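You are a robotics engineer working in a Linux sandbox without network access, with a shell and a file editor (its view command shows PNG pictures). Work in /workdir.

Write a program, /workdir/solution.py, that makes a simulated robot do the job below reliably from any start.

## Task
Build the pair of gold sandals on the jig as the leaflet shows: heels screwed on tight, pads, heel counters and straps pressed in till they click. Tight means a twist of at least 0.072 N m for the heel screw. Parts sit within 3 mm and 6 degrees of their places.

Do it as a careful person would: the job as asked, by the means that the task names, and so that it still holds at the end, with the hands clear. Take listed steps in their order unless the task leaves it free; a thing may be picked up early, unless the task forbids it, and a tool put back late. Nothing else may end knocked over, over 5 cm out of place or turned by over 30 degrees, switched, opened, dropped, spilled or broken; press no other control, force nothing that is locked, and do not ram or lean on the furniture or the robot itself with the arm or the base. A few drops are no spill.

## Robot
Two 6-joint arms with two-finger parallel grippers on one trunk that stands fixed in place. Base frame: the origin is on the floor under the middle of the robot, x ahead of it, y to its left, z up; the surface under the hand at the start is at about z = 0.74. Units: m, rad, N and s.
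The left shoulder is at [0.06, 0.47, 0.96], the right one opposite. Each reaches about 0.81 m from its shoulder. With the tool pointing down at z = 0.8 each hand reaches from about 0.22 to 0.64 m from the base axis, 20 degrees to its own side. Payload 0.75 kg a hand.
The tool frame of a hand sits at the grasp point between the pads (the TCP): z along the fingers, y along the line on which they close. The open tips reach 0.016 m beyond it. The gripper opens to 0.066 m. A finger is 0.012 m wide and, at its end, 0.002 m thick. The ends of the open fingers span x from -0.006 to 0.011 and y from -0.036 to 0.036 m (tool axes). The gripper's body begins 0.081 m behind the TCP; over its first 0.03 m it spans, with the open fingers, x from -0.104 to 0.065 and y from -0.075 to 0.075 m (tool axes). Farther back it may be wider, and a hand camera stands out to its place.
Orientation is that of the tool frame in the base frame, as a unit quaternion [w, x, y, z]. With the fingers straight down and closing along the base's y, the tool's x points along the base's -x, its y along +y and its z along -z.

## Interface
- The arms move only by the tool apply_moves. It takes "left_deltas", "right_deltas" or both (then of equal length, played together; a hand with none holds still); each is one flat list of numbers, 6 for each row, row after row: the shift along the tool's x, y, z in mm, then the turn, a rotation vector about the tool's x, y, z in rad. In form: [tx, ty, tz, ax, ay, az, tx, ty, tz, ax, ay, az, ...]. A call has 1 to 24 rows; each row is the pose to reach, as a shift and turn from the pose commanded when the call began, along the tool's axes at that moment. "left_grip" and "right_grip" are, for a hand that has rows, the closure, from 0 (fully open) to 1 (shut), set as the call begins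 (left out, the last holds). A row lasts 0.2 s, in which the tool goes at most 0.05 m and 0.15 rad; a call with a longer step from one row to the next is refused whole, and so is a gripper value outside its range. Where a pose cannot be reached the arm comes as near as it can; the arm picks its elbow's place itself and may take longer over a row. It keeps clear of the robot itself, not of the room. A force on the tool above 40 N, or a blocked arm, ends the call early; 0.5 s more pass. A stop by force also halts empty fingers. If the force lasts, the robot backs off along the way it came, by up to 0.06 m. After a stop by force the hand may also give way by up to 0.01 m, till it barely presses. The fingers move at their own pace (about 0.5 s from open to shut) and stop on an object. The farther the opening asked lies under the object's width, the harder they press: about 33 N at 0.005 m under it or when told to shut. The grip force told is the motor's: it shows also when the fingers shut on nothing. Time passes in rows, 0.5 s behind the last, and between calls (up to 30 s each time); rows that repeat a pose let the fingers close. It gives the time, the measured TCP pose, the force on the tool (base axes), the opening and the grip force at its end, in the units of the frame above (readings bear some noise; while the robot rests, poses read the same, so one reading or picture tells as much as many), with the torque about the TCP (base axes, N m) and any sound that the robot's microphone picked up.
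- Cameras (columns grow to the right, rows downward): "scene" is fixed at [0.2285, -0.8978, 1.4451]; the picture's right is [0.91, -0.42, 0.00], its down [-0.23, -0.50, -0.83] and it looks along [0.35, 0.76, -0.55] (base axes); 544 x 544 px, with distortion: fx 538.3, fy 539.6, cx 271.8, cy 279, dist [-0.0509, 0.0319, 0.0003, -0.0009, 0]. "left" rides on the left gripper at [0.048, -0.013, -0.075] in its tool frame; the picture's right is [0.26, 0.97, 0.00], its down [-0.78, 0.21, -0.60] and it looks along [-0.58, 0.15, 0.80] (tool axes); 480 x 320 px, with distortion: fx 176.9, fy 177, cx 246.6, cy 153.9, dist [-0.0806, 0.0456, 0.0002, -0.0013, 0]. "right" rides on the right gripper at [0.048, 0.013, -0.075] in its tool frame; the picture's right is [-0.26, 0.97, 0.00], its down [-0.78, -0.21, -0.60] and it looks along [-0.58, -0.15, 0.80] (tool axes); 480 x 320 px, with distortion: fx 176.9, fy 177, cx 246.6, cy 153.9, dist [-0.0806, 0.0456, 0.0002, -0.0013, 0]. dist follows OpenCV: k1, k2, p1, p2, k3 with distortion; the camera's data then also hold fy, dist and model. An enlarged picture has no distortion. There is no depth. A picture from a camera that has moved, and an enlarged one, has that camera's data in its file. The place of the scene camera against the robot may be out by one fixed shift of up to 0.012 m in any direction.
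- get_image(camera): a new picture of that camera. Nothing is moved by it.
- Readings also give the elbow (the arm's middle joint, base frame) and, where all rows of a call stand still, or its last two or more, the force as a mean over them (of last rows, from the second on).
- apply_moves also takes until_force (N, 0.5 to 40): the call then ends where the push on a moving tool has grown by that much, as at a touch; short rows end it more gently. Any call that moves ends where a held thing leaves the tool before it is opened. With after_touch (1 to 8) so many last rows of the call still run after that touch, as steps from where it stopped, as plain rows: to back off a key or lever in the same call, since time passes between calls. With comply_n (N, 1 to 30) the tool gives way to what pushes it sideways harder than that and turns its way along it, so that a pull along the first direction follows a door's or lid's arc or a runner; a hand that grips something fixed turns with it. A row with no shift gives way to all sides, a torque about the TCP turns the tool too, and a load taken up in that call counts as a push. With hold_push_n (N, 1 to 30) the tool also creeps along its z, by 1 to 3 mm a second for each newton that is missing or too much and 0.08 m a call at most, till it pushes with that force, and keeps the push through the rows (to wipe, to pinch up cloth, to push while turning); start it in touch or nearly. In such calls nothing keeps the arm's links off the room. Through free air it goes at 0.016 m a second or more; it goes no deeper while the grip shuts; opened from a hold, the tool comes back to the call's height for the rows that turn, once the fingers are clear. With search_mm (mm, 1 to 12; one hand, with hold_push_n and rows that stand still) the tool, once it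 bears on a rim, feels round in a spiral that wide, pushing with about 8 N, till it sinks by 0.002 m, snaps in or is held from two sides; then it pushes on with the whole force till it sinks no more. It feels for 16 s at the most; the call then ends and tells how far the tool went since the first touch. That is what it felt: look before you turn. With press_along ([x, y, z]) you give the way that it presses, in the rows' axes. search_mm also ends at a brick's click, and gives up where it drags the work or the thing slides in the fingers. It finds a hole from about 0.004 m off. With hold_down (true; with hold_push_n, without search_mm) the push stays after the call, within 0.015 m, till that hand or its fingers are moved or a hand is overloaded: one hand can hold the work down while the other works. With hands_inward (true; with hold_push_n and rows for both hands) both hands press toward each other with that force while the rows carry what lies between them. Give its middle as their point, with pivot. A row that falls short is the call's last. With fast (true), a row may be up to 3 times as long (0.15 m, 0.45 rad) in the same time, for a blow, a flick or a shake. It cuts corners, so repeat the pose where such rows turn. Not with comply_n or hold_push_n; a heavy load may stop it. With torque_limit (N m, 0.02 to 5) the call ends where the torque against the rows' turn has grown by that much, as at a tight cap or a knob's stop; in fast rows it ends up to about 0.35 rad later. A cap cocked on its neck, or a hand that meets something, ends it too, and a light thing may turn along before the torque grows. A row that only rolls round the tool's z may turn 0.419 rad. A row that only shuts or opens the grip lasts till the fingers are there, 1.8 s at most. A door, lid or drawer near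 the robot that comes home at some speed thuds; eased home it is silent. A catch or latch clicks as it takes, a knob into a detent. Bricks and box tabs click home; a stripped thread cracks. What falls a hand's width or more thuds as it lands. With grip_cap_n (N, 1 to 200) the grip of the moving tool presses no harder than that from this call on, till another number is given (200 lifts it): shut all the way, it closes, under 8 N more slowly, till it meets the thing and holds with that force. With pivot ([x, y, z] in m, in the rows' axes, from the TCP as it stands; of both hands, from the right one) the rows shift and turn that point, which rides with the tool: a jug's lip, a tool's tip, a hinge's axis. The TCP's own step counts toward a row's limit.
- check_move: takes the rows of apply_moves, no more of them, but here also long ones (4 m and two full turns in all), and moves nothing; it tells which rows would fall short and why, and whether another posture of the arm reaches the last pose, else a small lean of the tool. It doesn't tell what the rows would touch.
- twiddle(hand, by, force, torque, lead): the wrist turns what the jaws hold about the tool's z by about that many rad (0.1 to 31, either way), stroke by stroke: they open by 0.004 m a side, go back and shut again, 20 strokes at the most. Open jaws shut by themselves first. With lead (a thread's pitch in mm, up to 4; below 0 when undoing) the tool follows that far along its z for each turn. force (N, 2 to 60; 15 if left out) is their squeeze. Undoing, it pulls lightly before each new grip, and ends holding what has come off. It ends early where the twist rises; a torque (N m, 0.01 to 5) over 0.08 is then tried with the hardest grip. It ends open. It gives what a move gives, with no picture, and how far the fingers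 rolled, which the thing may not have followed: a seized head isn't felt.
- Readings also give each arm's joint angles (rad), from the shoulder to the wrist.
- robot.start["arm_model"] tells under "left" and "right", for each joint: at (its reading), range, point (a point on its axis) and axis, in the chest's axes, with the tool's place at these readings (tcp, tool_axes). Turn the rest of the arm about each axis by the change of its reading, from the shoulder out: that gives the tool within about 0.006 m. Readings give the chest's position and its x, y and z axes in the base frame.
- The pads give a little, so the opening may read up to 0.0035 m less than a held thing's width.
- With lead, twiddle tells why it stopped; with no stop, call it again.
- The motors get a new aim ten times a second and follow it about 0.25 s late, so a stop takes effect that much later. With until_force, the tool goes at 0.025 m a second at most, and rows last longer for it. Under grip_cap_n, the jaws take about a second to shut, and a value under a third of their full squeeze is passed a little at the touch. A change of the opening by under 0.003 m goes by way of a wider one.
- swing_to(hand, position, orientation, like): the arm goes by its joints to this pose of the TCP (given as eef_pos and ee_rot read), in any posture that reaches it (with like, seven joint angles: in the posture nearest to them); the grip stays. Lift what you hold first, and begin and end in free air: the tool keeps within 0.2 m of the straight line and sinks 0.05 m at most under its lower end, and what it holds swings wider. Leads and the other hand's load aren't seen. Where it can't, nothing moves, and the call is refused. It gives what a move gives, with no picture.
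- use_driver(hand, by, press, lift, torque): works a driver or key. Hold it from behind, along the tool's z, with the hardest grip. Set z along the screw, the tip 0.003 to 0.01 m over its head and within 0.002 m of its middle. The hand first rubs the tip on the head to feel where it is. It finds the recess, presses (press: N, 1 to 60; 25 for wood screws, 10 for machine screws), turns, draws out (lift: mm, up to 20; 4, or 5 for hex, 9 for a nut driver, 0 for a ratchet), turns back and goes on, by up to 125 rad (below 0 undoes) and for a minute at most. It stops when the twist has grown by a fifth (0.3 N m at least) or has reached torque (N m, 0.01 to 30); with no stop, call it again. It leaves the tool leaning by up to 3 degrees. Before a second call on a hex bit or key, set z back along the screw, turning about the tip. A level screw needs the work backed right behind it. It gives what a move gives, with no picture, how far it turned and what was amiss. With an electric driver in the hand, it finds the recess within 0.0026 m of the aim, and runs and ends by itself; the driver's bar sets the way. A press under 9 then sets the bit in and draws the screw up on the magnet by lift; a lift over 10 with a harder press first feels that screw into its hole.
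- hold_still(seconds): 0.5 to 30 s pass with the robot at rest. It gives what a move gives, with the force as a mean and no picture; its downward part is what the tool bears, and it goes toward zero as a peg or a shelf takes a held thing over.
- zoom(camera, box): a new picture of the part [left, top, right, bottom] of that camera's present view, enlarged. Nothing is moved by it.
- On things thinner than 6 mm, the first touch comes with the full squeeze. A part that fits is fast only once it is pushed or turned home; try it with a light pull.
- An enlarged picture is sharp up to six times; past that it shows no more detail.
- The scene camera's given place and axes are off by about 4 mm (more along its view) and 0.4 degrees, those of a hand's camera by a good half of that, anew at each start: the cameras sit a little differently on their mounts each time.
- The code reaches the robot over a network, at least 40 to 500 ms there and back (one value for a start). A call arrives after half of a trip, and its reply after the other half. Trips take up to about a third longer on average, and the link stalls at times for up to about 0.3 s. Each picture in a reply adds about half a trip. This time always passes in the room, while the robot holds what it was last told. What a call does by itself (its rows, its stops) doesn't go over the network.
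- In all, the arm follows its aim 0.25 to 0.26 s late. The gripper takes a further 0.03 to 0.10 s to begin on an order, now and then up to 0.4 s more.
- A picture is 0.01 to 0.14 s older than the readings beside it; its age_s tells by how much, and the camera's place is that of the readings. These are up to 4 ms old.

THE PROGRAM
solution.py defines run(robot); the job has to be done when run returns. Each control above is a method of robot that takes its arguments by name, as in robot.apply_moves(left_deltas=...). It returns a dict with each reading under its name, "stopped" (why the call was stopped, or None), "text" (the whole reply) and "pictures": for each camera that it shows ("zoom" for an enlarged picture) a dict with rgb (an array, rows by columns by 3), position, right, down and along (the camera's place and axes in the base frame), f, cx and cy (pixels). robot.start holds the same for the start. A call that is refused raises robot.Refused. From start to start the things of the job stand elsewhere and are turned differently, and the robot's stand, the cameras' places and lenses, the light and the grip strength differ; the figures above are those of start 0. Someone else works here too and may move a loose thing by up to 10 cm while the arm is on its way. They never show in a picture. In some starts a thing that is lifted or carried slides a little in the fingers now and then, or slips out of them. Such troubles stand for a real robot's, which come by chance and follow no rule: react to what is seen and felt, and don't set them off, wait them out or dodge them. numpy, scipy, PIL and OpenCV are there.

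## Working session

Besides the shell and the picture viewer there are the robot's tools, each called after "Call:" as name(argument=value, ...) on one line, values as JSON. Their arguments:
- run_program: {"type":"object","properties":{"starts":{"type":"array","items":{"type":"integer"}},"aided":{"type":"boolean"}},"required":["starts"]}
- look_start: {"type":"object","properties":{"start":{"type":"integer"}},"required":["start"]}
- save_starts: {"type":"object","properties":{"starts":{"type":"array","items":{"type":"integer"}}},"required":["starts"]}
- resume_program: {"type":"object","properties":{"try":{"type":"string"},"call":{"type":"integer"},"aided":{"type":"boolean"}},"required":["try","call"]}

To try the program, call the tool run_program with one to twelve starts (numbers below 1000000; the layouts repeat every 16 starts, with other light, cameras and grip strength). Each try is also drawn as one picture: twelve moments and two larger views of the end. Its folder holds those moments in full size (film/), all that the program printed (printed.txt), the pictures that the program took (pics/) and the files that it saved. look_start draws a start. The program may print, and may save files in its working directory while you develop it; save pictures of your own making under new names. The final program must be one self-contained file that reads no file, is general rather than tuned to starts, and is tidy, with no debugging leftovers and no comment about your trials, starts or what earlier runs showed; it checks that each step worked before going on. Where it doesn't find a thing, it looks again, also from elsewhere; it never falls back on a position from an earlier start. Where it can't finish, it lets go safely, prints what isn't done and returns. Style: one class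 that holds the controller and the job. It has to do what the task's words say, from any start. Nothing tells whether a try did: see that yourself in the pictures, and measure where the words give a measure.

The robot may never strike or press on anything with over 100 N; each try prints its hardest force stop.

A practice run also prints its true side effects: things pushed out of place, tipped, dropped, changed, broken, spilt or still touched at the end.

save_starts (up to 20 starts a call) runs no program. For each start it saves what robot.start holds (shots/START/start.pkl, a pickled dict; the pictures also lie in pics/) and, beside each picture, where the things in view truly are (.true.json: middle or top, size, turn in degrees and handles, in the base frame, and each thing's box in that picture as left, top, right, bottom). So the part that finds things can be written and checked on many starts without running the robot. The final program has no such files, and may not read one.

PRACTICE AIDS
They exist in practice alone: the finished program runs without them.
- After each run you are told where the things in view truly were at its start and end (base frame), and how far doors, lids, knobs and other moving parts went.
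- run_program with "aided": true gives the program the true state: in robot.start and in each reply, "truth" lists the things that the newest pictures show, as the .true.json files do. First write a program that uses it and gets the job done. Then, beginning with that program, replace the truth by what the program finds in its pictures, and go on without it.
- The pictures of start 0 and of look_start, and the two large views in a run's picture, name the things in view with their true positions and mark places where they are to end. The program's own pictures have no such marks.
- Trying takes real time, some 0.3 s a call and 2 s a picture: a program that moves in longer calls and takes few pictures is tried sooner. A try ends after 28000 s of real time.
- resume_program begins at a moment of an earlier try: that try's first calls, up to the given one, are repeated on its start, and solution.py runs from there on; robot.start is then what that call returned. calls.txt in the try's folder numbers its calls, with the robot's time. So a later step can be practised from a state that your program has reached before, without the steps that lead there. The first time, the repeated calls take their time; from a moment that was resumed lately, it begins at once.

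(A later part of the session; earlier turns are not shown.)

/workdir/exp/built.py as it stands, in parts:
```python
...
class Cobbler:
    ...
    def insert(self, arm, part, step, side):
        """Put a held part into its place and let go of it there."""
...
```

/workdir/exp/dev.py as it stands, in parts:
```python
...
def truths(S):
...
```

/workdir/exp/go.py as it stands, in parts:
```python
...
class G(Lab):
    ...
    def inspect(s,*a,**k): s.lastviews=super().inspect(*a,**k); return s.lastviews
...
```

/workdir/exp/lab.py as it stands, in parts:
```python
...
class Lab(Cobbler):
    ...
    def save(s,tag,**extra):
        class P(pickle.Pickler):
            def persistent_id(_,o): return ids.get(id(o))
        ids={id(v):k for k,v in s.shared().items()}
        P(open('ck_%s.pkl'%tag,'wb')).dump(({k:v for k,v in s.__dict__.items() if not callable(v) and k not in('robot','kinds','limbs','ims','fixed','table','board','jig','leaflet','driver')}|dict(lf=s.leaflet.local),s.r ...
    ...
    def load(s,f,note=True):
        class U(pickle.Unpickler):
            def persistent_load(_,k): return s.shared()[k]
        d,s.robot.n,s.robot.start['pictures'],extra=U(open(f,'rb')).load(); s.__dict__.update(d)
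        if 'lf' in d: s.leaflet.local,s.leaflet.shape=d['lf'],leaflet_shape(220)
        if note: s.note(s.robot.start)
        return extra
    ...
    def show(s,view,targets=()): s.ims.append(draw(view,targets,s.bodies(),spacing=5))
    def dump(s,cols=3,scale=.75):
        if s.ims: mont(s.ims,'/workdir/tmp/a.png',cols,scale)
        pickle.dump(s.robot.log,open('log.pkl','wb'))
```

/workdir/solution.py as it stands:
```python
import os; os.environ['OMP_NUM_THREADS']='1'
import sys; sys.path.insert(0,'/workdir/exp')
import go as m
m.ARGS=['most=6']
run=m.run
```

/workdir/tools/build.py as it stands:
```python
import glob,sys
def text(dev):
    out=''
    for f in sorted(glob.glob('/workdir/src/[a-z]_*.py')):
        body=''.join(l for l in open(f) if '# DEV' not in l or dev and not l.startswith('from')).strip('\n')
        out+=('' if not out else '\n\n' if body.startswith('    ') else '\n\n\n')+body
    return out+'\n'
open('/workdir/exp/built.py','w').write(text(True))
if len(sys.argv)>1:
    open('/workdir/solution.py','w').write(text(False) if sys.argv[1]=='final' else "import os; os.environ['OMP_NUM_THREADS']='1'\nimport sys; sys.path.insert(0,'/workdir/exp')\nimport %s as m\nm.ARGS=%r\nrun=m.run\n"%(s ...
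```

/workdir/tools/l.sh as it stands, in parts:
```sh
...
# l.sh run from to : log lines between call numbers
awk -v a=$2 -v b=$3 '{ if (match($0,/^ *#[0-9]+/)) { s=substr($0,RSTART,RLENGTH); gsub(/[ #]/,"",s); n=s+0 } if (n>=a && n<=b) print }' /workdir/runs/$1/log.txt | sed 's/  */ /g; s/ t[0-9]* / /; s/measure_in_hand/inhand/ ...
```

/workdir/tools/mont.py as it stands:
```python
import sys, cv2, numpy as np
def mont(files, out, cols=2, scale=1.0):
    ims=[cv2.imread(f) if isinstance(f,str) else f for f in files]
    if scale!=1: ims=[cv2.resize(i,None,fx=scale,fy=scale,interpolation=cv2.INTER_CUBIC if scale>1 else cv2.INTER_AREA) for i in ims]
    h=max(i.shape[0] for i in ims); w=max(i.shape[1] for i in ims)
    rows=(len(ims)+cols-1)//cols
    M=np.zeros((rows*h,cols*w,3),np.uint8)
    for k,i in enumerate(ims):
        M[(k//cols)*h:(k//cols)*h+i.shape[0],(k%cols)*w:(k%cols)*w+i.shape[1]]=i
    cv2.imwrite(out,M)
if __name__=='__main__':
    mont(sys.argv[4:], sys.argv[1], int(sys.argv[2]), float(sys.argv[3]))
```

```bash
cd /workdir; ls runs | tail -12; for s in 4 10 13 17 22 3; do echo "== $s"; grep -nE "^      [0-9]|STEP screw|STEP pad|MISHAP|Mishap" runs/043_start$s/log.txt | sed 's/  */ /g; s/array//g; s/np.float64//g' | awk '{print}' | cut -c1-110 | awk 'NR<=0 || /STEP|ishap|ISHAP/ || $2>30' | head -60; done
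```

```text
039_start0
040_start0
041_start0
042_start0
043_start10
043_start12
043_start13
043_start17
043_start22
043_start3
043_start4
043_start7
== 4
20:Mishap: stopped in row 9 (left hand): the held thing left the tool; the commanded pose is now the measured 
21:#199 t332 MISHAP ['advance', 'advance', 'insert', 'approach', 'travel', 'follow', 'send', 'play']
55:Mishap: stopped in row 8 (left hand): the held thing left the tool; the commanded pose is now the measured 
56:#331 t535 MISHAP ['advance', 'advance', 'fetch', 'pick', 'glide', 'follow', 'send', 'play']
80:#437 t677 STEP screw ['left', 'right']
92:#480 t755 STEP screw ['left', 'right']
122: 32.3 0.069 7.5 ([-77, 55, 65], 41.0, 1) (-90.0, 0)
126: 35.0 0.053 8.0 ([-76, 56, 65], -108.0, 0) (-89.0, 0)
127: 35.7 0.079 8.0 ([-76, 55, 65], -147.0, 1) (-89.0, 0)
128: 36.4 0.080 8.2 ([-76, 55, 64], 175.0, 1) (-89.0, 0)
129: 37.0 0.138 8.2 ([-76, 55, 64], 136.0, 1) (-89.0, 0)
130: 37.7 0.082 8.0 ([-76, 55, 64], 97.0, 0) (-89.0, 0)
134: 38.4 0.082 7.9 ([-76, 56, 64], 61.0, 0) (-89.0, 0)
135: 39.1 0.097 7.9 ([-76, 56, 64], 29.0, 0) (-89.0, 0)
136: 39.8 0.066 7.8 ([-76, 56, 64], 11.0, 0) (-89.0, 0)
137: 40.4 0.133 7.8 ([-76, 56, 64], 3.0, 0) (-89.0, 0)
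138: 41.1 -0.026 0.0 ([-76, 56, 65], -3.0, 1) (-89.0, 1)
140:Mishap: stopped in row 1 (right hand): the held thing left the tool; the commanded pose is now the measure
141:#642 t979 MISHAP ['advance', 'advance', 'tighten', 'push', 'push', 'send', 'play']
142:#647 t989 STEP screw ['left', 'right']
146: 41.8 0.054 7.3 ([-75, 56, 64], -3.0, 0) (-89.0, 0)
147: 42.5 0.071 7.3 ([-75, 56, 64], -3.0, 0) (-89.0, 0)
148: 43.2 0.076 7.3 ([-75, 56, 64], -3.0, 0) (-89.0, 0)
149: 43.8 -0.014 5.8 ([-75, 56, 64], -3.0, 0) (-89.0, 0)
151:Mishap: stopped in row 2 (right hand): the held thing left the tool; the commanded pose is now the measure
152:#673 t1028 MISHAP ['advance', 'advance', 'tighten', 'stroke', 'roll', 'play']
153:#678 t1038 STEP screw ['left', 'right']
157: 44.5 0.074 7.6 ([-75, 56, 64], -3.0, 0) (-89.0, 0)
158: 45.2 0.085 7.6 ([-76, 56, 64], -3.0, 1) (-89.0, 1)
159: 45.9 0.103 7.6 ([-76, 56, 64], -3.0, 0) (-89.0, 0)
162:#707 t1080 STEP screw ['right']
172:#754 t1151 STEP screw ['right']
202: 32.3 0.087 7.6 ([-77, -55, 65], -58.0, 1) (-92.0, 0)
206: 35.0 0.019 7.8 ([-76, -55, 65], 152.0, 1) (-91.0, 1)
207: 35.7 0.083 7.8 ([-77, -55, 65], 114.0, 1) (-91.0, 1)
208: 36.4 0.079 7.8 ([-76, -55, 64], 75.0, 0) (-91.0, 0)
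209: 37.0 0.089 7.8 ([-76, -54, 64], 36.0, 0) (-91.0, 0)
210: 37.7 0.087 7.8 ([-76, -54, 64], -2.0, 0) (-91.0, 0)
214: 38.4 0.022 7.3 ([-75, -54, 64], -39.0, 0) (-90.0, 0)
215: 39.1 0.065 7.7 ([-75, -54, 64], -60.0, 0) (-90.0, 0)
216: 39.7 0.098 7.3 ([-76, -54, 64], -61.0, 0) (-90.0, 0)
217: 40.4 0.126 7.3 ([-76, -54, 64], -62.0, 0) (-90.0, 0)
218: 41.1 0.017 7.5 ([-76, -54, 64], -63.0, 0) (-90.0, 0)
219: 41.8 0.048 7.4 ([-76, -54, 64], -66.0, 0) (-90.0, 0)
220: 42.5 0.077 7.3 ([-76, -55, 65], -66.0, 1) (-90.0, 1)
221: 43.1 -0.031 3.7 ([-77, -57, 65], -65.0, 3) (-90.0, 3)
225: 43.8 0.051 7.6 ([-75, -54, 64], -86.0, 0) (-90.0, 0)
226: 44.5 0.132 8.0 ([-76, -55, 64], -99.0, 1) (-90.0, 1)
227: 45.1 0.093 7.7 ([-76, -56, 65], -107.0, 2) (-90.0, 2)
228: 45.8 0.035 7.7 ([-76, -55, 65], -109.0, 1) (-90.0, 1)
229: 46.5 0.119 7.6 ([-76, -55, 64], -110.0, 0) (-90.0, 0)
232:#941 t1403 STEP pad ['left', 'right']
256:#1015 t1551 STEP pad ['right']
== 10
57:#383 t612 STEP screw ['left', 'right']
69:#427 t692 STEP screw ['left', 'right']
99: 32.3 0.025 7.7 ([-76, -56, 65], -51.0, 0) (-91.0, 0)
103: 35.0 0.023 7.9 ([-76, -55, 65], 162.0, 0) (-89.0, 0)
104: 35.7 0.064 7.9 ([-76, -55, 65], 123.0, 0) (-89.0, 0)
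105: 36.4 0.071 8.0 ([-76, -55, 64], 85.0, 0) (-89.0, 0)
106: 37.0 0.090 8.0 ([-76, -55, 64], 46.0, 0) (-89.0, 0)
107: 37.7 0.135 7.7 ([-76, -55, 64], 8.0, 0) (-89.0, 0)
111: 38.4 0.015 7.7 ([-75, -54, 64], -25.0, 0) (-88.0, 0)
112: 39.1 0.184 8.0 ([-75, -54, 64], -59.0, 0) (-88.0, 0)
113: 39.8 0.130 8.0 ([-75, -54, 64], -89.0, 0) (-88.0, 0)
114: 40.4 0.099 7.7 ([-75, -54, 64], -92.0, 0) (-89.0, 0)
117:#601 t944 STEP screw ['left']
127:#644 t1015 STEP screw ['left']
157: 32.3 0.103 7.9 ([-76, 55, 65], 164.0, 0) (-91.0, 0)
161: 35.0 0.060 7.5 ([-76, 55, 65], 14.0, 0) (-89.0, 0)
162: 35.7 0.023 7.5 ([-76, 55, 65], -25.0, 0) (-89.0, 0)
163: 36.4 0.071 8.0 ([-76, 55, 65], -62.0, 0) (-89.0, 0)
164: 37.0 0.041 8.0 ([-76, 55, 64], -101.0, 0) (-89.0, 0)
165: 37.7 0.040 8.0 ([-76, 55, 64], -139.0, 0) (-89.0, 0)
169: 38.4 0.070 7.8 ([-75, 55, 64], -177.0, 0) (-89.0, 0)
170: 39.1 0.069 7.5 ([-76, 55, 64], 160.0, 0) (-89.0, 0)
171: 39.8 0.036 7.6 ([-76, 55, 64], 143.0, 0) (-89.0, 0)
172: 40.4 0.036 7.9 ([-76, 55, 64], 133.0, 0) (-89.0, 0)
173: 41.1 0.051 7.9 ([-75, 55, 64], 125.0, 0) (-89.0, 0)
175:Mishap: stopped in row 2 (right hand): the held thing left the tool; the commanded pose is now the measure
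176:#813 t1263 MISHAP ['advance', 'advance', 'tighten', 'stroke', 'roll', 'play']
177:#818 t1274 STEP screw ['left']
181: 41.8 0.095 7.7 ([-75, 55, 64], 121.0, 0) (-89.0, 0)
182: 42.5 0.104 7.5 ([-76, 56, 64], 119.0, 0) (-89.0, 0)
184:Mishap: stopped in row 2 (right hand): the held thing left the tool; the commanded pose is now the measure
185:#845 t1317 MISHAP ['advance', 'advance', 'tighten', 'stroke', 'roll', 'play']
186:#850 t1328 STEP screw ['left']
190: 43.2 0.090 7.5 ([-75, 56, 64], 118.0, 0) (-89.0, 0)
191: 43.8 0.141 7.3 ([-75, 56, 64], 118.0, 0) (-89.0, 0)
192: 44.5 0.004 7.1 ([-75, 57, 64], 118.0, 1) (-89.0, 1)
193: 45.2 0.091 3.7 ([-75, 58, 65], 118.0, 1) (-89.0, 1)
195:Mishap: stopped in row 2 (right hand): the held thing left the tool; the commanded pose is now the measure
196:#879 t1372 MISHAP ['advance', 'advance', 'tighten', 'stroke', 'roll', 'play']
197:#884 t1383 STEP screw ['left']
201: 45.9 0.113 7.9 ([-75, 57, 64], 118.0, 0) (-89.0, 0)
202: 46.6 0.086 7.3 ([-75, 56, 64], 118.0, 1) (-89.0, 1)
203: 47.2 0.025 7.2 ([-75, 56, 65], 117.0, 1) (-89.0, 1)
204: 47.9 0.041 7.1 ([-75, 56, 64], 117.0, 0) (-89.0, 0)
205: 48.6 0.138 7.6 ([-75, 57, 64], 117.0, 0) (-89.0, 0)
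208:#917 t1431 STEP pad ['left', 'right']
234:#992 t1586 STEP pad ['right']
== 13
31:Mishap: stopped in row 22 (left hand): the held thing left the tool; the commanded pose is now the measured
32:#257 t426 MISHAP ['advance', 'advance', 'insert', 'approach', 'travel', 'follow', 'send', 'play']
66:#397 t636 STEP screw ['left', 'right']
79:#434 t704 STEP screw ['left', 'right']
109: 32.3 0.069 7.9 ([-76, -56, 65], -18.0, 0) (-90.0, 0)
113: 35.0 0.122 7.8 ([-76, -55, 65], -170.0, 0) (-89.0, 0)
114: 35.7 0.083 7.8 ([-76, -55, 65], 151.0, 0) (-89.0, 0)
115: 36.4 0.209 7.8 ([-76, -55, 64], 113.0, 0) (-89.0, 0)
116: 37.0 0.072 7.8 ([-76, -55, 64], 74.0, 1) (-89.0, 0)
117: 37.7 0.100 7.8 ([-76, -55, 64], 37.0, 0) (-89.0, 0)
121: 38.4 0.116 7.8 ([-76, -55, 64], 7.0, 0) (-88.0, 0)
122: 39.1 0.117 7.7 ([-76, -55, 64], -19.0, 0) (-89.0, 0)
123: 39.7 0.125 7.7 ([-76, -54, 64], -47.0, 0) (-89.0, 0)
124: 40.4 0.115 7.9 ([-76, -55, 64], -49.0, 0) (-89.0, 0)
127:#604 t939 STEP screw ['left']
137:#649 t1010 STEP screw ['left']
167: 32.3 0.030 7.9 ([-76, 55, 65], 168.0, 0) (-89.0, 0)
171: 35.0 0.122 8.0 ([-76, 55, 65], 21.0, 0) (-88.0, 0)
172: 35.7 0.074 8.0 ([-76, 55, 65], -17.0, 0) (-89.0, 0)
173: 36.4 0.018 8.0 ([-76, 55, 65], -55.0, 0) (-89.0, 0)
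174: 37.0 0.036 8.0 ([-76, 55, 65], -94.0, 1) (-89.0, 0)
175: 37.7 0.039 8.0 ([-76, 55, 64], -132.0, 0) (-89.0, 0)
179: 38.4 0.052 7.4 ([-76, 55, 64], -170.0, 0) (-88.0, 0)
180: 39.1 0.073 7.4 ([-76, 55, 64], 151.0, 0) (-88.0, 0)
181: 39.8 0.129 7.5 ([-76, 54, 64], 146.0, 0) (-88.0, 0)
182: 40.4 0.118 6.9 ([-76, 54, 64], 138.0, 0) (-88.0, 0)
183: 41.1 0.071 3.4 ([-76, 53, 65], 138.0, 2) (-88.0, 2)
185:Mishap: stopped in row 2 (left hand): the held thing left the tool; the commanded pose is now the measured
186:#814 t1236 MISHAP ['advance', 'advance', 'tighten', 'stroke', 'roll', 'play']
187:#819 t1245 STEP screw ['left']
191: 41.8 0.029 7.4 ([-75, 55, 64], 132.0, 0) (-89.0, 0)
192: 42.5 0.066 7.5 ([-76, 55, 64], 124.0, 0) (-89.0, 0)
193: 43.2 0.079 7.4 ([-76, 55, 64], 114.0, 0) (-89.0, 0)
194: 43.8 0.044 7.5 ([-76, 55, 64], 111.0, 0) (-89.0, 0)
195: 44.5 0.045 7.5 ([-76, 56, 64], 97.0, 0) (-89.0, 0)
196: 45.2 0.038 7.7 ([-76, 56, 64], 95.0, 0) (-89.0, 0)
197: 45.9 0.136 7.7 ([-76, 56, 64], 92.0, 0) (-89.0, 0)
198: 46.5 0.042 6.4 ([-76, 56, 64], 90.0, 1) (-89.0, 1)
202: 47.2 0.090 7.9 ([-76, 55, 64], 89.0, 0) (-89.0, 0)
203: 47.9 0.132 7.9 ([-76, 55, 64], 88.0, 0) (-89.0, 0)
206:#870 t1315 STEP pad ['left', 'right']
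221:#905 t1373 STEP pad ['right']
== 17
66:#525 t691 STEP screw ['left', 'right']
78:#564 t754 STEP screw ['left', 'right']
108: 32.3 0.049 8.3 ([-76, 55, 65], 151.0, 0) (-90.0, 0)
112: 35.0 0.029 8.0 ([-76, 55, 65], 1.0, 0) (-89.0, 0)
113: 35.7 0.025 8.0 ([-76, 55, 65], -38.0, 0) (-89.0, 0)
114: 36.4 0.062 8.0 ([-76, 55, 65], -76.0, 0) (-89.0, 0)
115: 37.0 0.079 8.0 ([-76, 55, 65], -114.0, 0) (-90.0, 0)
116: 37.7 0.016 8.0 ([-76, 55, 64], -153.0, 0) (-90.0, 0)
120: 38.4 0.076 7.9 ([-76, 55, 64], 171.0, 0) (-90.0, 0)
121: 39.1 0.125 7.9 ([-76, 55, 64], 147.0, 0) (-90.0, 0)
122: 39.8 0.172 7.8 ([-76, 54, 64], 131.0, 0) (-90.0, 0)
123: 40.4 0.114 7.4 ([-76, 54, 64], 126.0, 1) (-90.0, 1)
126:#751 t965 STEP screw ['right']
136:#798 t1028 STEP screw ['right']
166: 32.3 0.061 8.2 ([-77, -56, 65], 157.0, 1) (-92.0, 0)
170: 35.0 0.076 8.1 ([-76, -55, 65], 9.0, 0) (-89.0, 0)
171: 35.7 0.092 8.1 ([-76, -55, 65], -28.0, 0) (-89.0, 0)
172: 36.4 0.111 8.1 ([-76, -56, 65], -67.0, 0) (-89.0, 0)
173: 37.0 0.094 8.1 ([-76, -55, 64], -106.0, 0) (-89.0, 0)
174: 37.7 -0.008 8.1 ([-76, -56, 64], -143.0, 0) (-89.0, 0)
178: 38.4 0.042 8.1 ([-75, -55, 64], -180.0, 0) (-88.0, 0)
179: 39.1 0.041 7.6 ([-75, -55, 64], 158.0, 0) (-89.0, 0)
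180: 39.7 0.093 7.7 ([-75, -55, 64], 143.0, 0) (-89.0, 0)
181: 40.4 0.117 7.6 ([-75, -55, 64], 133.0, 0) (-89.0, 0)
182: 41.1 0.093 7.9 ([-75, -55, 64], 131.0, 0) (-89.0, 0)
185:#987 t1242 STEP pad ['left', 'right']
199:#1028 t1306 STEP pad ['right']
== 22
18:Mishap: the heel is not where it was
19:#189 t277 MISHAP ['advance', 'advance', 'fetch', 'pick', 'pinch_part', 'pinch_part', 'close_in']
66:#405 t569 STEP screw ['left', 'right']
78:#451 t643 STEP screw ['left', 'right']
108: 32.3 0.067 7.9 ([-76, -56, 65], 89.0, 0) (-93.0, 0)
112: 35.0 0.049 7.8 ([-76, -57, 65], -61.0, 1) (-90.0, 1)
113: 35.7 0.059 7.8 ([-76, -57, 65], -98.0, 1) (-90.0, 1)
114: 36.4 -0.006 7.8 ([-76, -57, 65], -136.0, 1) (-90.0, 1)
115: 37.0 0.056 7.7 ([-76, -57, 65], -174.0, 1) (-90.0, 0)
116: 37.7 0.035 7.7 ([-76, -56, 64], 148.0, 0) (-91.0, 0)
120: 38.4 0.101 8.1 ([-76, -56, 64], 112.0, 0) (-90.0, 0)
121: 39.1 0.070 7.5 ([-76, -55, 64], 80.0, 0) (-90.0, 0)
122: 39.7 0.171 7.6 ([-76, -55, 64], 61.0, 0) (-90.0, 0)
123: 40.4 0.110 7.5 ([-76, -56, 64], 51.0, 1) (-90.0, 0)
126:#628 t869 STEP screw ['left']
136:#670 t931 STEP screw ['left']
166: 32.3 0.080 8.3 ([-76, 55, 65], -75.0, 1) (-94.0, 0)
170:Mishap: stopped in row 1 (left hand): the force on the tool passed its limit at 40 N (the readings are fro
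171:#797 t1097 MISHAP ['advance', 'advance', 'tighten', 'grip', 'send', 'play']
172:#802 t1106 STEP screw ['left']
176: 35.0 0.051 8.1 ([-75, 54, 65], 140.0, 0) (-92.0, 0)
177: 35.7 0.091 8.1 ([-75, 54, 65], 101.0, 0) (-92.0, 0)
178: 36.4 0.101 8.1 ([-76, 54, 65], 63.0, 0) (-92.0, 0)
179: 37.0 0.088 8.0 ([-76, 54, 64], 24.0, 0) (-92.0, 0)
180: 37.7 0.059 8.1 ([-76, 54, 64], -14.0, 0) (-92.0, 0)
184: 38.4 0.083 8.1 ([-75, 53, 64], -47.0, 0) (-92.0, 0)
185: 39.1 0.122 8.0 ([-75, 54, 64], -80.0, 0) (-92.0, 0)
186: 39.8 0.131 8.1 ([-75, 54, 64], -103.0, 0) (-92.0, 0)
187: 40.4 0.107 8.0 ([-75, 53, 64], -117.0, 0) (-92.0, 0)
190:#859 t1182 STEP pad ['left', 'right']
204:#898 t1238 STEP pad ['right']
== 3
64:#393 t536 STEP screw ['left', 'right']
76:Mishap: the screw does not sit right
77:#438 t603 MISHAP ['advance', 'advance', 'insert', 'check']
78:#438 t603 STEP screw ['left', 'right']
90:#488 t670 STEP screw ['left', 'right']
120: 32.3 0.007 7.9 ([-77, 56, 66], -71.0, 2) (-93.0, 2)
124: 35.0 0.018 7.5 ([-76, 58, 66], 133.0, 3) (-93.0, 3)
125: 35.7 0.022 7.5 ([-77, 57, 65], 94.0, 3) (-93.0, 3)
126: 36.4 0.062 7.5 ([-77, 57, 65], 55.0, 3) (-93.0, 3)
127: 37.0 0.008 7.5 ([-77, 57, 65], 16.0, 3) (-93.0, 3)
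128: 37.7 0.027 7.5 ([-77, 58, 65], -21.0, 3) (-93.0, 3)
132: 38.4 0.083 7.5 ([-77, 57, 65], -60.0, 3) (-94.0, 3)
133: 39.1 0.138 7.4 ([-77, 58, 65], -70.0, 3) (-94.0, 3)
134: 39.7 -0.042 6.7 ([-77, 59, 65], -73.0, 4) (-94.0, 4)
135: 40.4 -0.007 3.8 ([-76, 61, 66], -76.0, 6) (-94.0, 6)
137:Mishap: stopped in row 2 (right hand): the held thing left the tool; the commanded pose is now the measure
138:#644 t869 MISHAP ['advance', 'advance', 'tighten', 'stroke', 'roll', 'play']
139:#649 t878 STEP screw ['left', 'right']
143: 41.1 0.110 7.6 ([-78, 58, 66], -80.0, 4) (-97.0, 4)
144: 41.8 0.078 6.9 ([-81, 62, 67], -83.0, 10) (-99.0, 11)
146:Mishap: stopped in row 2 (left hand): the held thing left the tool; the commanded pose is now the measured
147:#673 t913 MISHAP ['advance', 'advance', 'tighten', 'stroke', 'roll', 'play']
148:#678 t922 STEP screw ['left', 'right']
152: 42.5 0.143 7.6 ([-78, 57, 65], -86.0, 3) (-100.0, 3)
153: 43.1 0.142 7.5 ([-80, 59, 66], -87.0, 6) (-101.0, 6)
154: 43.8 0.031 7.0 ([-81, 63, 67], -100.0, 12) (-102.0, 12)
156:Mishap: the screw is not seen where it should be
157:#707 t959 MISHAP ['advance', 'advance', 'tighten', 'gauge', 'gauge']
159:#714 t979 STEP screw ['left', 'right']
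163: 44.5 0.065 7.3 ([-78, 56, 65], -98.0, 3) (-101.0, 3)
164: 45.2 0.016 0.0 ([-77, 57, 65], -95.0, 3) (-99.0, 3)
166:Mishap: stopped in row 1 (left hand): the held thing left the tool; the commanded pose is now the measured
167:#735 t1009 MISHAP ['advance', 'advance', 'tighten', 'stroke', 'roll', 'play']
168:#740 t1018 STEP screw ['left', 'right']
172: 45.9 0.029 7.8 ([-77, 57, 65], -107.0, 3) (-100.0, 3)
173: 46.5 0.142 7.5 ([-79, 59, 66], -112.0, 6) (-100.0, 6)
174: 47.2 0.192 7.0 ([-81, 63, 67], -120.0, 12) (-102.0, 12)
176:Mishap: the screw is not seen where it should be
177:#770 t1058 MISHAP ['advance', 'advance', 'tighten', 'gauge', 'gauge']
```

```bash
cd /workdir; cat exp/lab.py; grep -n "def driver_shape" -A14 src/c_models.py; grep -n "def screw_shape" -A10 src/c_models.py; grep -n "^FINGER" -B2 -A12 src/c_models.py
```

```text
import os; os.environ['OMP_NUM_THREADS']='1'
from dev import *
from built import *
import built
cv2.setNumThreads(1)
NAMES={'block heel':'heel','heel counter':'counter','wide strap':'wide','bow strap':'bow','heel screw':'screw','heel pad':'pad','left sandal sole':'left sole','right sandal sole':'right sole'}
class Spy:
    def __init__(s,robot): s.r=robot; s.start=robot.start; s.Refused=robot.Refused; s.n=0; s.log=[]; s.last=robot.start; s.truth=robot.start.get('truth',[])
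    def __getattr__(s,k):
        def f(**a):
            s.n+=1
            try: r=getattr(s.r,k)(**a)
            except s.Refused as e: pickle.dump((k,a,str(e),s.log[-3:]),open('refused.pkl','wb')); print('REFUSED',k,e); raise
            if 'truth' in r: s.truth=r['truth']
            if k!='zoom':
                s.last=r; s.log.append((s.n,k,a,{x:y for x,y in r.items() if x not in('pictures','truth')}))
                odd=[l for l in r['text'].split('\n') if not l.startswith(('left_','right_','left joints','right joints','clock','chest','stops so far'))]
                if odd or r['stopped']: print('   #%d %s:'%(s.n,k),' | '.join(odd)[:330])
            return r
        return f
class Fake:
    Refused=ValueError
    def __init__(s,S): s.start=pickle.load(open(f'/workdir/shots/{S}/start.pkl','rb'))
class Lab(Cobbler):
    def __init__(s,robot):
        super().__init__(Spy(robot)); s.ims=[]
    def save(s,tag,**extra):
        class P(pickle.Pickler):
            def persistent_id(_,o): return ids.get(id(o))
        ids={id(v):k for k,v in s.shared().items()}
        P(open('ck_%s.pkl'%tag,'wb')).dump(({k:v for k,v in s.__dict__.items() if not callable(v) and k not in('robot','kinds','limbs','ims','fixed','table','board','jig','leaflet','driver')}|dict(lf=s.leaflet.local),s.robot.n,s.robot.start['pictures'],extra)); pass
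    def shared(s):
        d={}
        for n,k in s.kinds.items(): d['k'+n]=k; d['s'+n]=k.shape
        for i,b in enumerate(s.fixed): d['f%d'%i]=b
        for i,b in enumerate(s.limbs.fingers+[s.limbs.palm,s.limbs.lens,s.limbs.link]): d['l%d'%i]=b
        return d
    def load(s,f,note=True):
        class U(pickle.Unpickler):
            def persistent_load(_,k): return s.shared()[k]
        d,s.robot.n,s.robot.start['pictures'],extra=U(open(f,'rb')).load(); s.__dict__.update(d)
        if 'lf' in d: s.leaflet.local,s.leaflet.shape=d['lf'],leaflet_shape(220)
        if note: s.note(s.robot.start)
        return extra
    def from_truth(s,S):
        B,T=truths(S); s.B=B; s.parts=[]
        for a in s.arms.values(): a.base=pose(shoulder_of(a.hand)-B)
        for t in T:
            if t['name'] in NAMES:
                n=NAMES[t['name']]; R=rot(EZ*(t['yaw']+90)*DEG)@rot(-EY*t['tilt']*DEG); F=pose(t['centre']-B-R@s.kinds[n].shape.middle,R)
                if 'sole' in n: F=pose((-.076,SIDE[n.split()[0]]*.18,.009))
                if n=='pad': F[2,3]=.0175
                s.add_part(n,F)
    def tr(s,name): return [(((t['centre']-s.B)*1e3).round().astype(int).tolist(),t['yaw'],t['tilt']) for t in s.robot.truth if NAMES.get(t['name'])==name]
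    def show(s,view,targets=()): s.ims.append(draw(view,targets,s.bodies(),spacing=5))
    def dump(s,cols=3,scale=.75):
        if s.ims: mont(s.ims,'/workdir/tmp/a.png',cols,scale)
        pickle.dump(s.robot.log,open('log.pkl','wb'))
181:def driver_shape():
182-    """The screwdriver, lying along x."""
183-    profile = ((9, -102), (15, -96), (16, -84), (15.5, -45), (13, -15), (13.5, -2), (9, 6))
184-    handle = turned(0, 0, profile, [RED, RED, BLACK, BLACK, RED, RED])
185-    shaft = turned(0, 0, [(3, 6), (3, 102)], STEEL, 8)
186-    for piece in (handle, shaft):
187-        piece.points = np.roll(piece.points, 1, 1)
188-    return mesh(handle, shaft)
189-
190-
191-LEAFLET_LEAN = 27 * DEG
192-
193-
194-def leaflet_shape(half):
195-    """The leaflet and its prop, from the middle of its lower edge: z runs up the sheet."""
91:def screw_shape():
92-    profile = [(1.7, -15), (2.4, -14), (2.4, 0), (4.5, 0), (4.5, 2.8), (3.6, 4)]
93-    return mesh(turned(0, 0, profile, STEEL, 16, 70))
94-
95-
96-def pad_shape():
97-    return mesh(turned(0, 0, [(14.5, 0), (14.5, 5.4)], WHITE, 32))
98-
99-
100-def pegs(x, y):
101-    profile = [(1.45, -6.4), (2.38, -4.8), (2.38, 0), (3.83, 0), (3.83, 4.55)]
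155-
156-# Along a finger, from its tip: z, least and greatest x, inner and outer face beyond the opening.
157:FINGER = np.array([(16.2, -2.2, 8.2, 0, 2.5), (-17.6, -13, 14.7, 3, 15.5), (-36, -19, 21, 4.3, 23),
158-                   (-42, -21, 27, 4.8, 27), (-50, -23, 30, 5.5, 29), (-57, -20, 25, 6, 29),
159-                   (-81, -20, 25, 6, 29)])
160-
161-
162-def finger_shape(side, sections=FINGER, caps=None):
163-    rings = [level([(x0, side * inner), (x1, side * inner), (x1, side * outer), (x0, side * outer)], z)
164-             for z, x0, x1, inner, outer in sections]
165-    return mesh(loft(rings, BLACK, caps))
166-
167-
168-def palm_shape():
169-    return mesh(box((-22, -70, -125), (25, 70, -83), BLACK), box((-104, -21, -125), (-22, 21, -83), BLACK),
```

```bash
cd /workdir; cat src/c_models.py | sed -n 1,60p; sed -n 1,165p src/b_mesh.py | grep -nE "^def |\"\"\"" ; python -c "
import sys; sys.path.insert(0,'exp')
from dev import *
for S in range(16):
    B,T=truths(S)
    for t in T:
        if 'driver' in t['name']: print(S,{k:(np.round((v-B)*1e3,1) if k=='centre' else v) for k,v in t.items() if k not in ('box',)})
" | cut -c1-260 | head -8
```

```text
from b_mesh import *  # DEV


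# ---------------------------------------------------------------- the kit's shapes (mm)
# The world frame lies on the table under the middle of the board: x towards the toes, z up.

MAT_TOP, JIG_TOP, SOCKET_TOP = 9.0, 17.0, 22.8
SOCKET_X, SOCKET_Y = -76.0, 55.0
HEEL_TOP, SEAT_TOP, TOE_TOP = 45.0, 53.0, 8.0
SOLE_HOLES = {"screw": (0, 0), "dowel": (14, 0), "counter": (7, 20.5), "wide": (124, 30.5),
              "bow": (168, 24.5)}


def table_shape():
    """The bench, with the wall behind it and the space that belongs to the next work place."""
    return mesh(box((-200, -570, -30), (500, 1500, 0), TABLE), box((480, -570, 0), (500, 1500, 800), ANY),
                box((290, 555, 0), (480, 1500, 130), ANY))


def board_shape():
    pieces = [slab(rounded(0, 0, 339.4, 839.2, 0, 1), 0, MAT_TOP, BROWN, MAT)]
    holders = [(-30, 375, 18, 67, -30, 24.5)]
    for side in (1, -1):
        holders += [(120, side * 285, 18, 67, 120, 24.5), (40, side * 285, 18, 79, 40, 30.5),
                    (-49, side * 285, 46, 59, -35, 20.5)]
        pieces.append(slab(rounded(-76, side * 180, 28.5, 27.5, 2, 3), MAT_TOP, 54, BROWN, WOOD))
        pieces.append(slab(circle(-125, side * 285, 9.8), MAT_TOP, 17, BROWN, WOOD))
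    for x, y, length, width, hole_x, hole_y in holders:
        pieces.append(slab(rounded(x, y, length, width, 3.4), MAT_TOP, 16.85, BROWN, WOOD))
        pieces += [hole(hole_x, y + side * hole_y, 16.9, 2.85) for side in (1, -1)]
    return mesh(*pieces)


def jig_shape():
    rings = [level(rounded(15, 0, 270 - 2 * inset, 216 - 2 * inset, 2.5 - inset, 3), z)
             for inset, z in ((0, MAT_TOP), (0, 15), (0.6, 16.4), (2, JIG_TOP))]
    pieces = [loft(rings, JIG, crease=80)]
    spokes = circle(0, 0, 1, 32)
    square = spokes / np.abs(spokes).max(1)[:, None] * 26.8
    pocket = np.minimum(spokes * 18.65, (16.1, np.inf))
    for side in (1, -1):
        middle = (SOCKET_X, side * SOCKET_Y)
        rings = [level(square + middle, JIG_TOP), level(square + middle, SOCKET_TOP),
                 level(pocket + middle, SOCKET_TOP), level(pocket + middle, JIG_TOP)]
        pieces.append(loft(rings, [ANY, WHITE, ANY], (None, None)))
        pieces += [turned(70, side * y, [(3.3, JIG_TOP), (3.3, 21.6), (2.6, 23.4), (1.3, 24.5)],
                          WHITE, 12, 80) for y in (14.2, 95.8)]
    return mesh(*pieces)


def sole_profile():
    """The sole's inner edge, outer edge and underside along its length, from the screw hole."""
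    length = np.array([0, 1, 4, 10, 20, 35, 50, 65, 80, 95, 110, 125, 140, 155, 170, 185, 200, 215,
                       228, 236, 239.3, 240])
    inner = [-1.2, -6.3, -14.1, -20, -24.8, -26.8, -26.35, -25.2, -20.3, -18.25, -23.2, -31.1, -35.75,
             -37, -35.7, -34.15, -30.8, -26.1, -23.3, -17.8, -14, -12]
    outer = [1.2, 6.3, 14.1, 20, 24.8, 26.8, 26.35, 26.6, 28.3, 30.3, 31.9, 33.9, 35.7, 37, 35.7,
             34.15, 30.8, 22.4, 10, -0.9, -7.4, -9.1]
    edges = CubicSpline(np.arccos(1 - length / 120), np.c_[inner, outer])
    under = PchipInterpolator(np.array([0, 50, 60, 75, 90, 105, 120, 135, 150, 240]) - 29,
10:def loft(rings, paint, caps=None, crease=40):
11:    """A skin of quads over rings of points (mm).
15:    """
39:def level(outline, z):
43:def circle(x, y, radius, sides=16):
49:def rounded(x, y, length, width, radius, steps=4):
50:    """The outline of a rectangle with round corners."""
59:def slab(outline, low, high, paint, top=None):
64:def box(low, high, paint):
69:def turned(x, y, profile, paint, sides=16, crease=40):
70:    """A round piece from (radius, height) pairs."""
74:def hole(x, y, z, radius):
78:def mesh(*pieces):
79:    """Pieces joined into one shape, with the edges that can show in a picture."""
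112:def scatter(shape, count):
113:    """Points spread evenly over a shape, and the face of each."""
121:def node(local, parent=None, shape=None, **more):
122:    """A frame that rides on its parent; with a shape it is a body."""
126:def world(frame):
130:def lineage(frame):
134:def among(thing, things):
138:def cast(eye, rays, bodies):
139:    """For unit rays from one eye: distance to the first body, its paint there and its number."""
0 {'name': 'cross screwdriver', 'centre': array([   0., -378.,   24.]), 'size': [0.204, 0.034, 0.031], 'yaw': 0.0, 'tilt': 0, 'foot_top_z': [0.749, 0.78], 'handles': [[0.434, -0.438, 0.764]]}
1 {'name': 'cross screwdriver', 'centre': array([   0., -378.,   24.]), 'size': [0.204, 0.034, 0.031], 'yaw': 0.0, 'tilt': 0, 'foot_top_z': [0.749, 0.78], 'handles': [[0.384, -0.388, 0.764]]}
4 {'name': 'cross screwdriver', 'centre': array([   0., -378.,   24.]), 'size': [0.204, 0.034, 0.031], 'yaw': 0.0, 'tilt': 0, 'foot_top_z': [0.749, 0.78], 'handles': [[0.384, -0.488, 0.764]]}
10 {'name': 'cross screwdriver', 'centre': array([   0., -378.,   24.]), 'size': [0.204, 0.034, 0.031], 'yaw': 0.0, 'tilt': 0, 'foot_top_z': [0.749, 0.78], 'handles': [[0.334, -0.438, 0.764]]}
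12 {'name': 'cross screwdriver', 'centre': array([   0., -378.,   24.]), 'size': [0.204, 0.034, 0.031], 'yaw': 0.0, 'tilt': 0, 'foot_top_z': [0.749, 0.78], 'handles': [[0.434, -0.338, 0.764]]}
```

```bash
cd /workdir; cat src/g_find.py; cat tools/ed.py
```

```text
from d_vision import *  # DEV
from f_plan import *  # DEV


# ---------------------------------------------------------------- finding loose parts

def ramp(value, low, high):
    return np.clip((value - low) / (high - low), 0, 1)


def surprise(view, bodies):
    """Maps of a picture: how unlike the known things it looks, where it is gold or pink,
    how far off the known things are and where they are plain bench."""
    pixels = pixel_grid(view, 4) - 0.5
    depth, paint, _ = (v.reshape(pixels.shape[:2]) for v in cast(*sight(view, pixels), bodies + view.blinds))

    def enlarged(image):
        return cv2.resize(image, tuple(view.size), interpolation=cv2.INTER_NEAREST)

    tone = tones(cv2.GaussianBlur(view.rgb, (0, 0), 0.7)) - view.white.astype(np.float32)
    small = cv2.resize(tone, paint.shape[::-1], interpolation=cv2.INTER_AREA)
    least = np.full(tone.shape[:2], 99, np.float32)
    for kind in np.unique(paint):
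        here = paint == kind
        if kind in (TABLE, MAT, JIG):
            plain = (here & (misfit(small, kind) < 9)).astype(np.float32)[..., None]
            sums = cv2.GaussianBlur(np.dstack([small * plain, plain]), (0, 0), 5)
            usual = (sums[..., :3] + 0.01 * COLOURS[kind, :3]) / (sums[..., 3:] + 0.01)
            light, warmth, redness = cv2.split(tone - enlarged(usual))
            wrong = np.maximum(light / 0.07, -light / 0.11) ** 2 + (warmth / 0.05) ** 2 + (redness / 0.04) ** 2
        else:
            wrong = misfit(tone, kind) * 0.7
        np.minimum(least, wrong, out=least, where=enlarged(cv2.dilate(here.astype(np.uint8), None)) > 0)
    light, warmth, redness = cv2.split(tone)
    lit = ramp(light, -1.9, -1.5)
    return Record(odd=np.sqrt(least), tone=tone,
                  gold=ramp(warmth, 0.12, 0.25) * ramp(redness, 0.16, 0.06) * lit,
                  pink=ramp(redness, 0.1, 0.22) * ramp(redness - 0.7 * warmth, 0, 0.08) * lit,
                  depth=enlarged(cv2.erode(np.minimum(depth, 9).astype(np.float32), None)),
                  plain=enlarged(cv2.erode(np.isin(paint, (TABLE, MAT, JIG)).astype(np.float32), None)),
                  warm=enlarged(cv2.dilate((COLOURS[paint, 1] > 0.2).astype(np.float32), None)))


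def ground(points):
    """The height of the table, board or jig under points."""
    x, y = points[..., 0] / MM, points[..., 1] / MM
    return MM * np.where((abs(x - 15) < 135) & (abs(y) < 108), JIG_TOP, MAT_TOP * ((abs(x) < 170) & (abs(y) < 420)))


def poll(views, bodies, low, high):
    """Let pictures vote on points just over the bench: is something gold, pink or unknown there?"""
    grid = np.stack(np.meshgrid(*(np.arange(a, b, 2.5 * MM) for a, b in zip(low, high)),
                                np.array([3.5, 10, 17, 26]) * MM, indexing="ij"), -1)
    grid[..., 2] += ground(grid)
    points = grid.reshape(-1, 3)
    sums = np.zeros((len(points), 4), np.float32)
    for view in views:
        pixels, depth = project(view, points)
        some = np.flatnonzero(framed(view, pixels) & (depth > 0.05))
        if len(some):
            seen = surprise(view, bodies)
            distance = np.linalg.norm(points[some] - world(view.camera)[:3, 3], axis=1)
            odd = cv2.GaussianBlur(ramp(seen.odd, 0.7, 3), (0, 0), 1.5)
            odd, gold, pink, behind, plain, warm = (lookup(image, pixels[some]) for image in (
                odd, seen.gold, seen.pink, seen.depth, seen.plain, seen.warm))
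            weight = (behind > distance - 6 * MM) * np.clip(view.f * MM / distance, 0, 1) ** 2
            coloured = np.maximum(gold, pink)
            for_colour, for_odd = weight * (1 - 0.8 * warm * gold), weight * (plain + (1 - plain) * 0.3)
            sums[some] += np.c_[for_colour, for_colour * coloured, for_odd, for_odd * odd]
    sums = np.moveaxis(sums.reshape(grid.shape[:3] + (4,)), -1, 0)
    return Record(grid=grid, coloured=sums[1] / (sums[0] + 0.4), odd=sums[3] / (sums[2] + 0.4))


def peaks(score, least, spacing):
    """The places of a map's highest values, best first."""
    found = np.argwhere((score > least) & (score >= ndimage.maximum_filter(score, 2 * spacing + 1)))
    return [tuple(place) for place in found[np.argsort(-score[tuple(found.T)])]]


def lumps(votes, bodies):
    """Where gold or pink things other than these seem to lie, the surest first."""
    full = ramp(votes.coloured, 0.55, 0.75)
    for body in bodies:
        points = apply(inv(world(body)), votes.grid[full > 0])
        if body.shape.tree is None:
            boxes = body.shape.boxes[:, None]
            outside = np.maximum(boxes[..., 0, :] - points, points - boxes[..., 1, :]).max(2).min(0) - 3 * MM
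        else:
            outside = (level(points, 1) @ ConvexHull(body.shape.points).equations.T).max(1) - 7 * MM
        full[full > 0] *= outside > 0
    sums = ndimage.gaussian_filter(np.einsum("ijk,ijkl->ijl", full, np.insert(votes.grid, 3, 1, -1)), (7, 7, 0))
    return [sums[place][:3] / sums[place][3] for place in peaks(sums[..., 3], 0.06, 8)]


def specks(votes, radius):
    """Where small things, round and of no colour, seem to lie, the surest first."""
    cells = np.hypot(*np.mgrid[-12:13, -12:13]) * 2.5 * MM
    ring = (abs(cells - radius - 8 * MM) < 1.5 * MM).astype(np.uint8)
    odd = votes.odd * (1 - ramp(votes.coloured, 0.5, 0.8))
    score = np.zeros(odd.shape[:2])
    for layer, weight in ((odd[..., :3].mean(2), 1), (odd[..., 0], 0.7)):
        rim = 0.5 * cv2.dilate(layer, ring) + 0.5 * cv2.filter2D(layer, -1, ring / ring.sum())
        score = np.maximum(score, weight * (cv2.GaussianBlur(layer, (0, 0), radius / (7 * MM)) - rim))
    return [votes.grid[place][1] for place in peaks(score, 0.1, 5)]


def likely_poses(views, maps, kind, point, count):
    """Poses of a part near a point that keep it inside its patch in every picture, best first."""
    shape = kind.shape
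    spots, face = scatter(shape, 1500)
    kinds, which, numbers = np.unique(shape.paint[face], return_inverse=True, return_counts=True)
    keep = np.arange(1500) * 0.618034 % 1 < (1.6 / np.sqrt(numbers))[which]
    spots, face = spots[keep] - shape.middle, face[keep]
    fields = []
    for view, seen in zip(views, maps):
        distance = np.linalg.norm(point - world(view.camera)[:3, 3])
        hidden = seen.depth < distance - shape.radius / 2
        if GOLD in kinds:
            maybe = np.maximum(seen.gold, seen.pink) > 0.5
            sure, maybe = maybe & (seen.warm * seen.gold < 0.5), maybe | (seen.odd > 3) & (seen.tone[..., 0] > 0)
        else:
            sure = cv2.medianBlur(seen.odd, 5) > 2.2
            maybe = sure | (seen.plain < 0.5)
        both = []
        for patch, core in ((maybe, sure), (seen.pink > 0.5, seen.pink > 0.5)):
            field = sum(share * cv2.distanceTransform((~mask).astype(np.uint8), cv2.DIST_L2, 3).clip(0, 300)
                        for share, mask in ((1, patch | hidden), (0.15, core)))
            field = cv2.GaussianBlur(field, (0, 0), 1.5) * float(distance / view.f)
            both.append(np.dstack([field, *np.gradient(field)[::-1]]))
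        fields.append(both)
    turns = attitudes(len(kind.turns))
    middles = point + np.random.default_rng(0).normal(0, shape.radius / 7, (len(turns), 3))
    pink = shape.paint[face] == PINK
    for round_ in range(18):
        arms = spots @ turns.transpose(0, 2, 1)
        normal, right, cost = np.diag([1] * 3 + [shape.radius ** 2 / 3] * 3) * 1.0, 0, 0
        for view, field in zip(views, fields):
            pixels, depth = project(view, middles[:, None] + arms)
            values = np.where(pink[:, None], lookup(field[1], pixels), lookup(field[0], pixels))
            pull = (values[..., 1:] * (view.f / depth)[..., None]) @ world(view.camera)[:3, :2].T
            rows = np.concatenate([pull, np.cross(arms, pull)], -1)
            normal = normal + rows.transpose(0, 2, 1) @ rows
            right = right - rows.transpose(0, 2, 1) @ values[..., :1]
            cost = cost + values[..., 0].mean(1) / len(views)
        step = 1.4 * np.linalg.solve(normal, right)[..., 0]
        turns, middles = Rotation.from_rotvec(step[:, 3:]).as_matrix() @ turns, middles + step[:, :3]
        if round_ == 5:
            best = np.argsort(cost)[:160]
            turns, middles = turns[best], middles[best]
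    points, normals = middles[:, None] + spots @ turns.transpose(0, 2, 1), shape.normals[face] @ turns.transpose(0, 2, 1)
    for view, seen in zip(views, maps):
        shown = np.sum(unit(world(view.camera)[:3, 3] - points) * normals, -1) > 0.2
        wrong = np.minimum(misfit(lookup(seen.tone, project(view, points)[0]), shape.paint[face]), 12)
        cost = cost + 0.1 * MM * np.sum(wrong * shown, 1) / (shown.sum(1) + 1e-9) / len(views)
    rest = (points[..., 2] - ground(points)).min(1)
    cost = cost + 0.1 * np.maximum(np.abs(rest - 5 * MM) - 7 * MM, 0) * (point[2] < 0.05)
    found = []
    for k in np.argsort(cost):
        frame = pose(middles[k] - turns[k] @ shape.middle, turns[k])
        if all(np.einsum("kij,ij->k", (other @ kind.turns)[:, :3, :3], turns[k]).max() < 2.85 for other in found):
            found.append(frame)
        if len(found) == count:
            break
    return found


def trial(views, bodies, kind, frame, reaches=(14, 7, 4), turn=20):
    """A part of this kind fitted to the pictures from a first guess; its share tells how well."""
    part = node(frame, shape=kind.shape, kind=kind)
    cameras = [loose(view.camera, spread(0.3, 0.06)) for view in views]
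    result = fit(views, [part], bodies + [part], [loose(part, spread(5, turn))] + cameras, reaches)
    for camera in cameras:
        camera.frame.local = camera.about
    part.share = result.found[0] / (result.shown[0] + 8)
    return part


def recognise(views, bodies, kinds, point):
    """The part, of one of these kinds, that fits best what the pictures show at a point."""
    def best(parts):
        return max(parts, key=lambda part: part.share)

    maps = [surprise(view, bodies) for view in views]
    part = best(trial(views, bodies, kind, frame)
                for kind in kinds for frame in likely_poses(views, maps, kind, point, 6))
    kind, frame = part.kind, part.local
    if kind.name == "heel":
        part = best(trial(views, bodies, kind, frame @ pose(turn=EZ * angle), (6,)) for angle in around(30))
    if kind.name == "screw" and frame[2, 2] > 0.9:
        return trial(views, bodies, kind, pose(frame[:3, 3]), turn=0.3)
    return best([part, trial(views, bodies, kind, part.local, (10, 7, 7, 4))])


def find_leaflet(views, bodies):
    """The leaflet's pose: the leaning sheet on which the print in all pictures coincides."""
    across, up = np.meshgrid(np.arange(-0.34, 0.34, 0.006), np.arange(0.02, 0.28, 0.012), indexing="ij")
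    sheet = np.stack([0 * up, across, up], -1)
    prints = []
    for view in views:
        pixels, depth = project(view, np.array([0.26, 0, 0.08]))
        if depth > 0 and framed(view, pixels, -100):
            seen = surprise(view, bodies)
            light = np.maximum(seen.tone[..., 0], -0.8)
            fine = cv2.GaussianBlur(light, (0, 0), 1.2) - cv2.GaussianBlur(light, (0, 0), 4)
            fine = np.tanh(fine / 0.03) * cv2.erode((seen.depth > 0.15).astype(np.float32), np.ones((15, 15)))
            prints.append((view, np.pad(fine[1:-1, 1:-1], 1)))
    best = (0, None)
    for x, angle in itertools.product(np.arange(0.18, 0.3, 0.005), np.arange(-20, 21, 2) * DEG):
        frame = pose((x, 0, 0), rot(EZ * angle) @ rot(EY * LEAFLET_LEAN))
        values = np.array([lookup(image, project(view, apply(frame, sheet))[0]) for view, image in prints])
        agreement = (values.sum(0) ** 2 - np.sum(values ** 2, 0)).mean(-1) if prints else across[:, 0] * 0
        sums = ndimage.gaussian_filter1d(ndimage.uniform_filter1d(agreement, 68, mode="constant"), 2)
        if sums.max() > best[0]:
            best = (sums.max(), frame @ pose(EY * across[sums.argmax(), 0]))
    return best[1]
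def sub(p,*pairs):
    import glob
    p=p if '/' in p else glob.glob('/workdir/src/%s_*.py'%p)[0]; t=open(p).read()
    for a,b in zip(pairs[::2],pairs[1::2]):
        if '…' in a:
            x,y=a.split('…'); assert t.count(x)==1,(p,x,t.count(x)); i=t.index(x); j=t.index(y,i+len(x)) if y else len(t); t=t[:i]+b+t[j:]
        else:
            assert t.count(a)==1,(p,a,t.count(a)); t=t.replace(a,b)
    open(p,'w').write(t)
```

```bash
cd /workdir; cat > exp/x7.py <<'EOF'
from go import *
def run(robot):
    s=G(robot); s.B=truths(0)[0]; s.load('/workdir/runs/040_start0/ck_589.pkl'); s.say=lambda *a:0
    a=s.arms['right']; a.spinning=False
    V=s.inspect(np.array([0,-.378,.024]),0.115,3)
    V+=s.inspect(np.array([0.09,-.378,.024]),0.02,3)
    for v in V: s.show(v,[s.driver]); v.smooth=None
    for v in V: v.blinds=[]
    pickle.dump(V,open('/workdir/tmp/driver_views.pkl','wb')); s.dump(3,1); s.save('end'); print(s.robot.n)
EOF
python tools/build.py x7; grep -n "def shapefit" -A25 exp/dev.py; ls tmp | head -50
```

```text
20:def shapefit(groups,params,builders,reaches,prior=3.,fixed=(),verbose=True):
21-    """groups: list of (views,targets,bodies,free); builders: list of (fn(params)->pieces, [bodies])"""
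22-    keys=[(k,i) for k in params if k not in fixed for i in range(np.size(params[k]))]
23-    for k in params: params[k]=np.array(params[k],float)
24-    p0={k:v.copy() for k,v in params.items()}
25-    pts=lambda fn:np.vstack([p.points for p in fn(params)])
26-    free=[]
27-    for g in groups:
28-        for f in g[3]:
29-            if not among(f,free): free.append(f)
30-    idx={id(f.frame):k for k,f in enumerate(free)}
31-    n=len(keys); size=n+6*len(free)
32-    for reach in reaches:
33-        D={}
34-        for fn,bs in builders:
35-            m=mesh(*fn(params)); base=m.points; d=np.zeros(base.shape+(n,),np.float32)
36-            for j,(k,i) in enumerate(keys):
37-                params[k].flat[i]+=.01; d[...,j]=(pts(fn)-base)/.01; params[k].flat[i]-=.01
38-            for b in bs: b.shape=m; D[id(b)]=d
39-        traces=[outline(v,b,g[2],4) for g in groups for v in g[0] for b in g[1]]
40-        traces=[find_edges(t,reach) for t in traces if len(t.points)]
41-        for blur in np.geomspace(reach/2,max(reach/7,.6),4):
42-            N=np.zeros((size,size)); r=np.zeros(size); ss=sw=sn=0
43-            for j,(k,i) in enumerate(keys): N[j,j]=prior**-2; r[j]=(p0[k].flat[i]-params[k].flat[i])/prior**2
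44-            for k,f in enumerate(free):
45-                b=slice(n+6*k,n+6*k+6); N[b,b]=f.information; r[b]=f.information@offset(f.about,f.frame.local)
a.png
a16.png
a22.png
b.png
block heel.pkl
block_heel.png
board.pkl
board3.pkl
bow strap.pkl
bow_strap.png
c.png
cams.pkl
d.png
heel counter.pkl
heel pad.pkl
heel screw.pkl
heel_counter.png
heel_pad.png
heel_screw.png
load.txt
o.txt
o1.txt
parts16.pkl
parts17.pkl
parts18.pkl
parts19.pkl
parts20.pkl
parts21.pkl
parts22.pkl
parts24.pkl
parts25.pkl
parts26.pkl
parts27.pkl
tour12.pkl
tour16.pkl
tour17.pkl
tour18.pkl
tour19.pkl
tour20.pkl
tour21.pkl
tour22.pkl
tour24.pkl
tour25.pkl
tour26.pkl
tour27.pkl
wide strap.pkl
wide_strap.png
```

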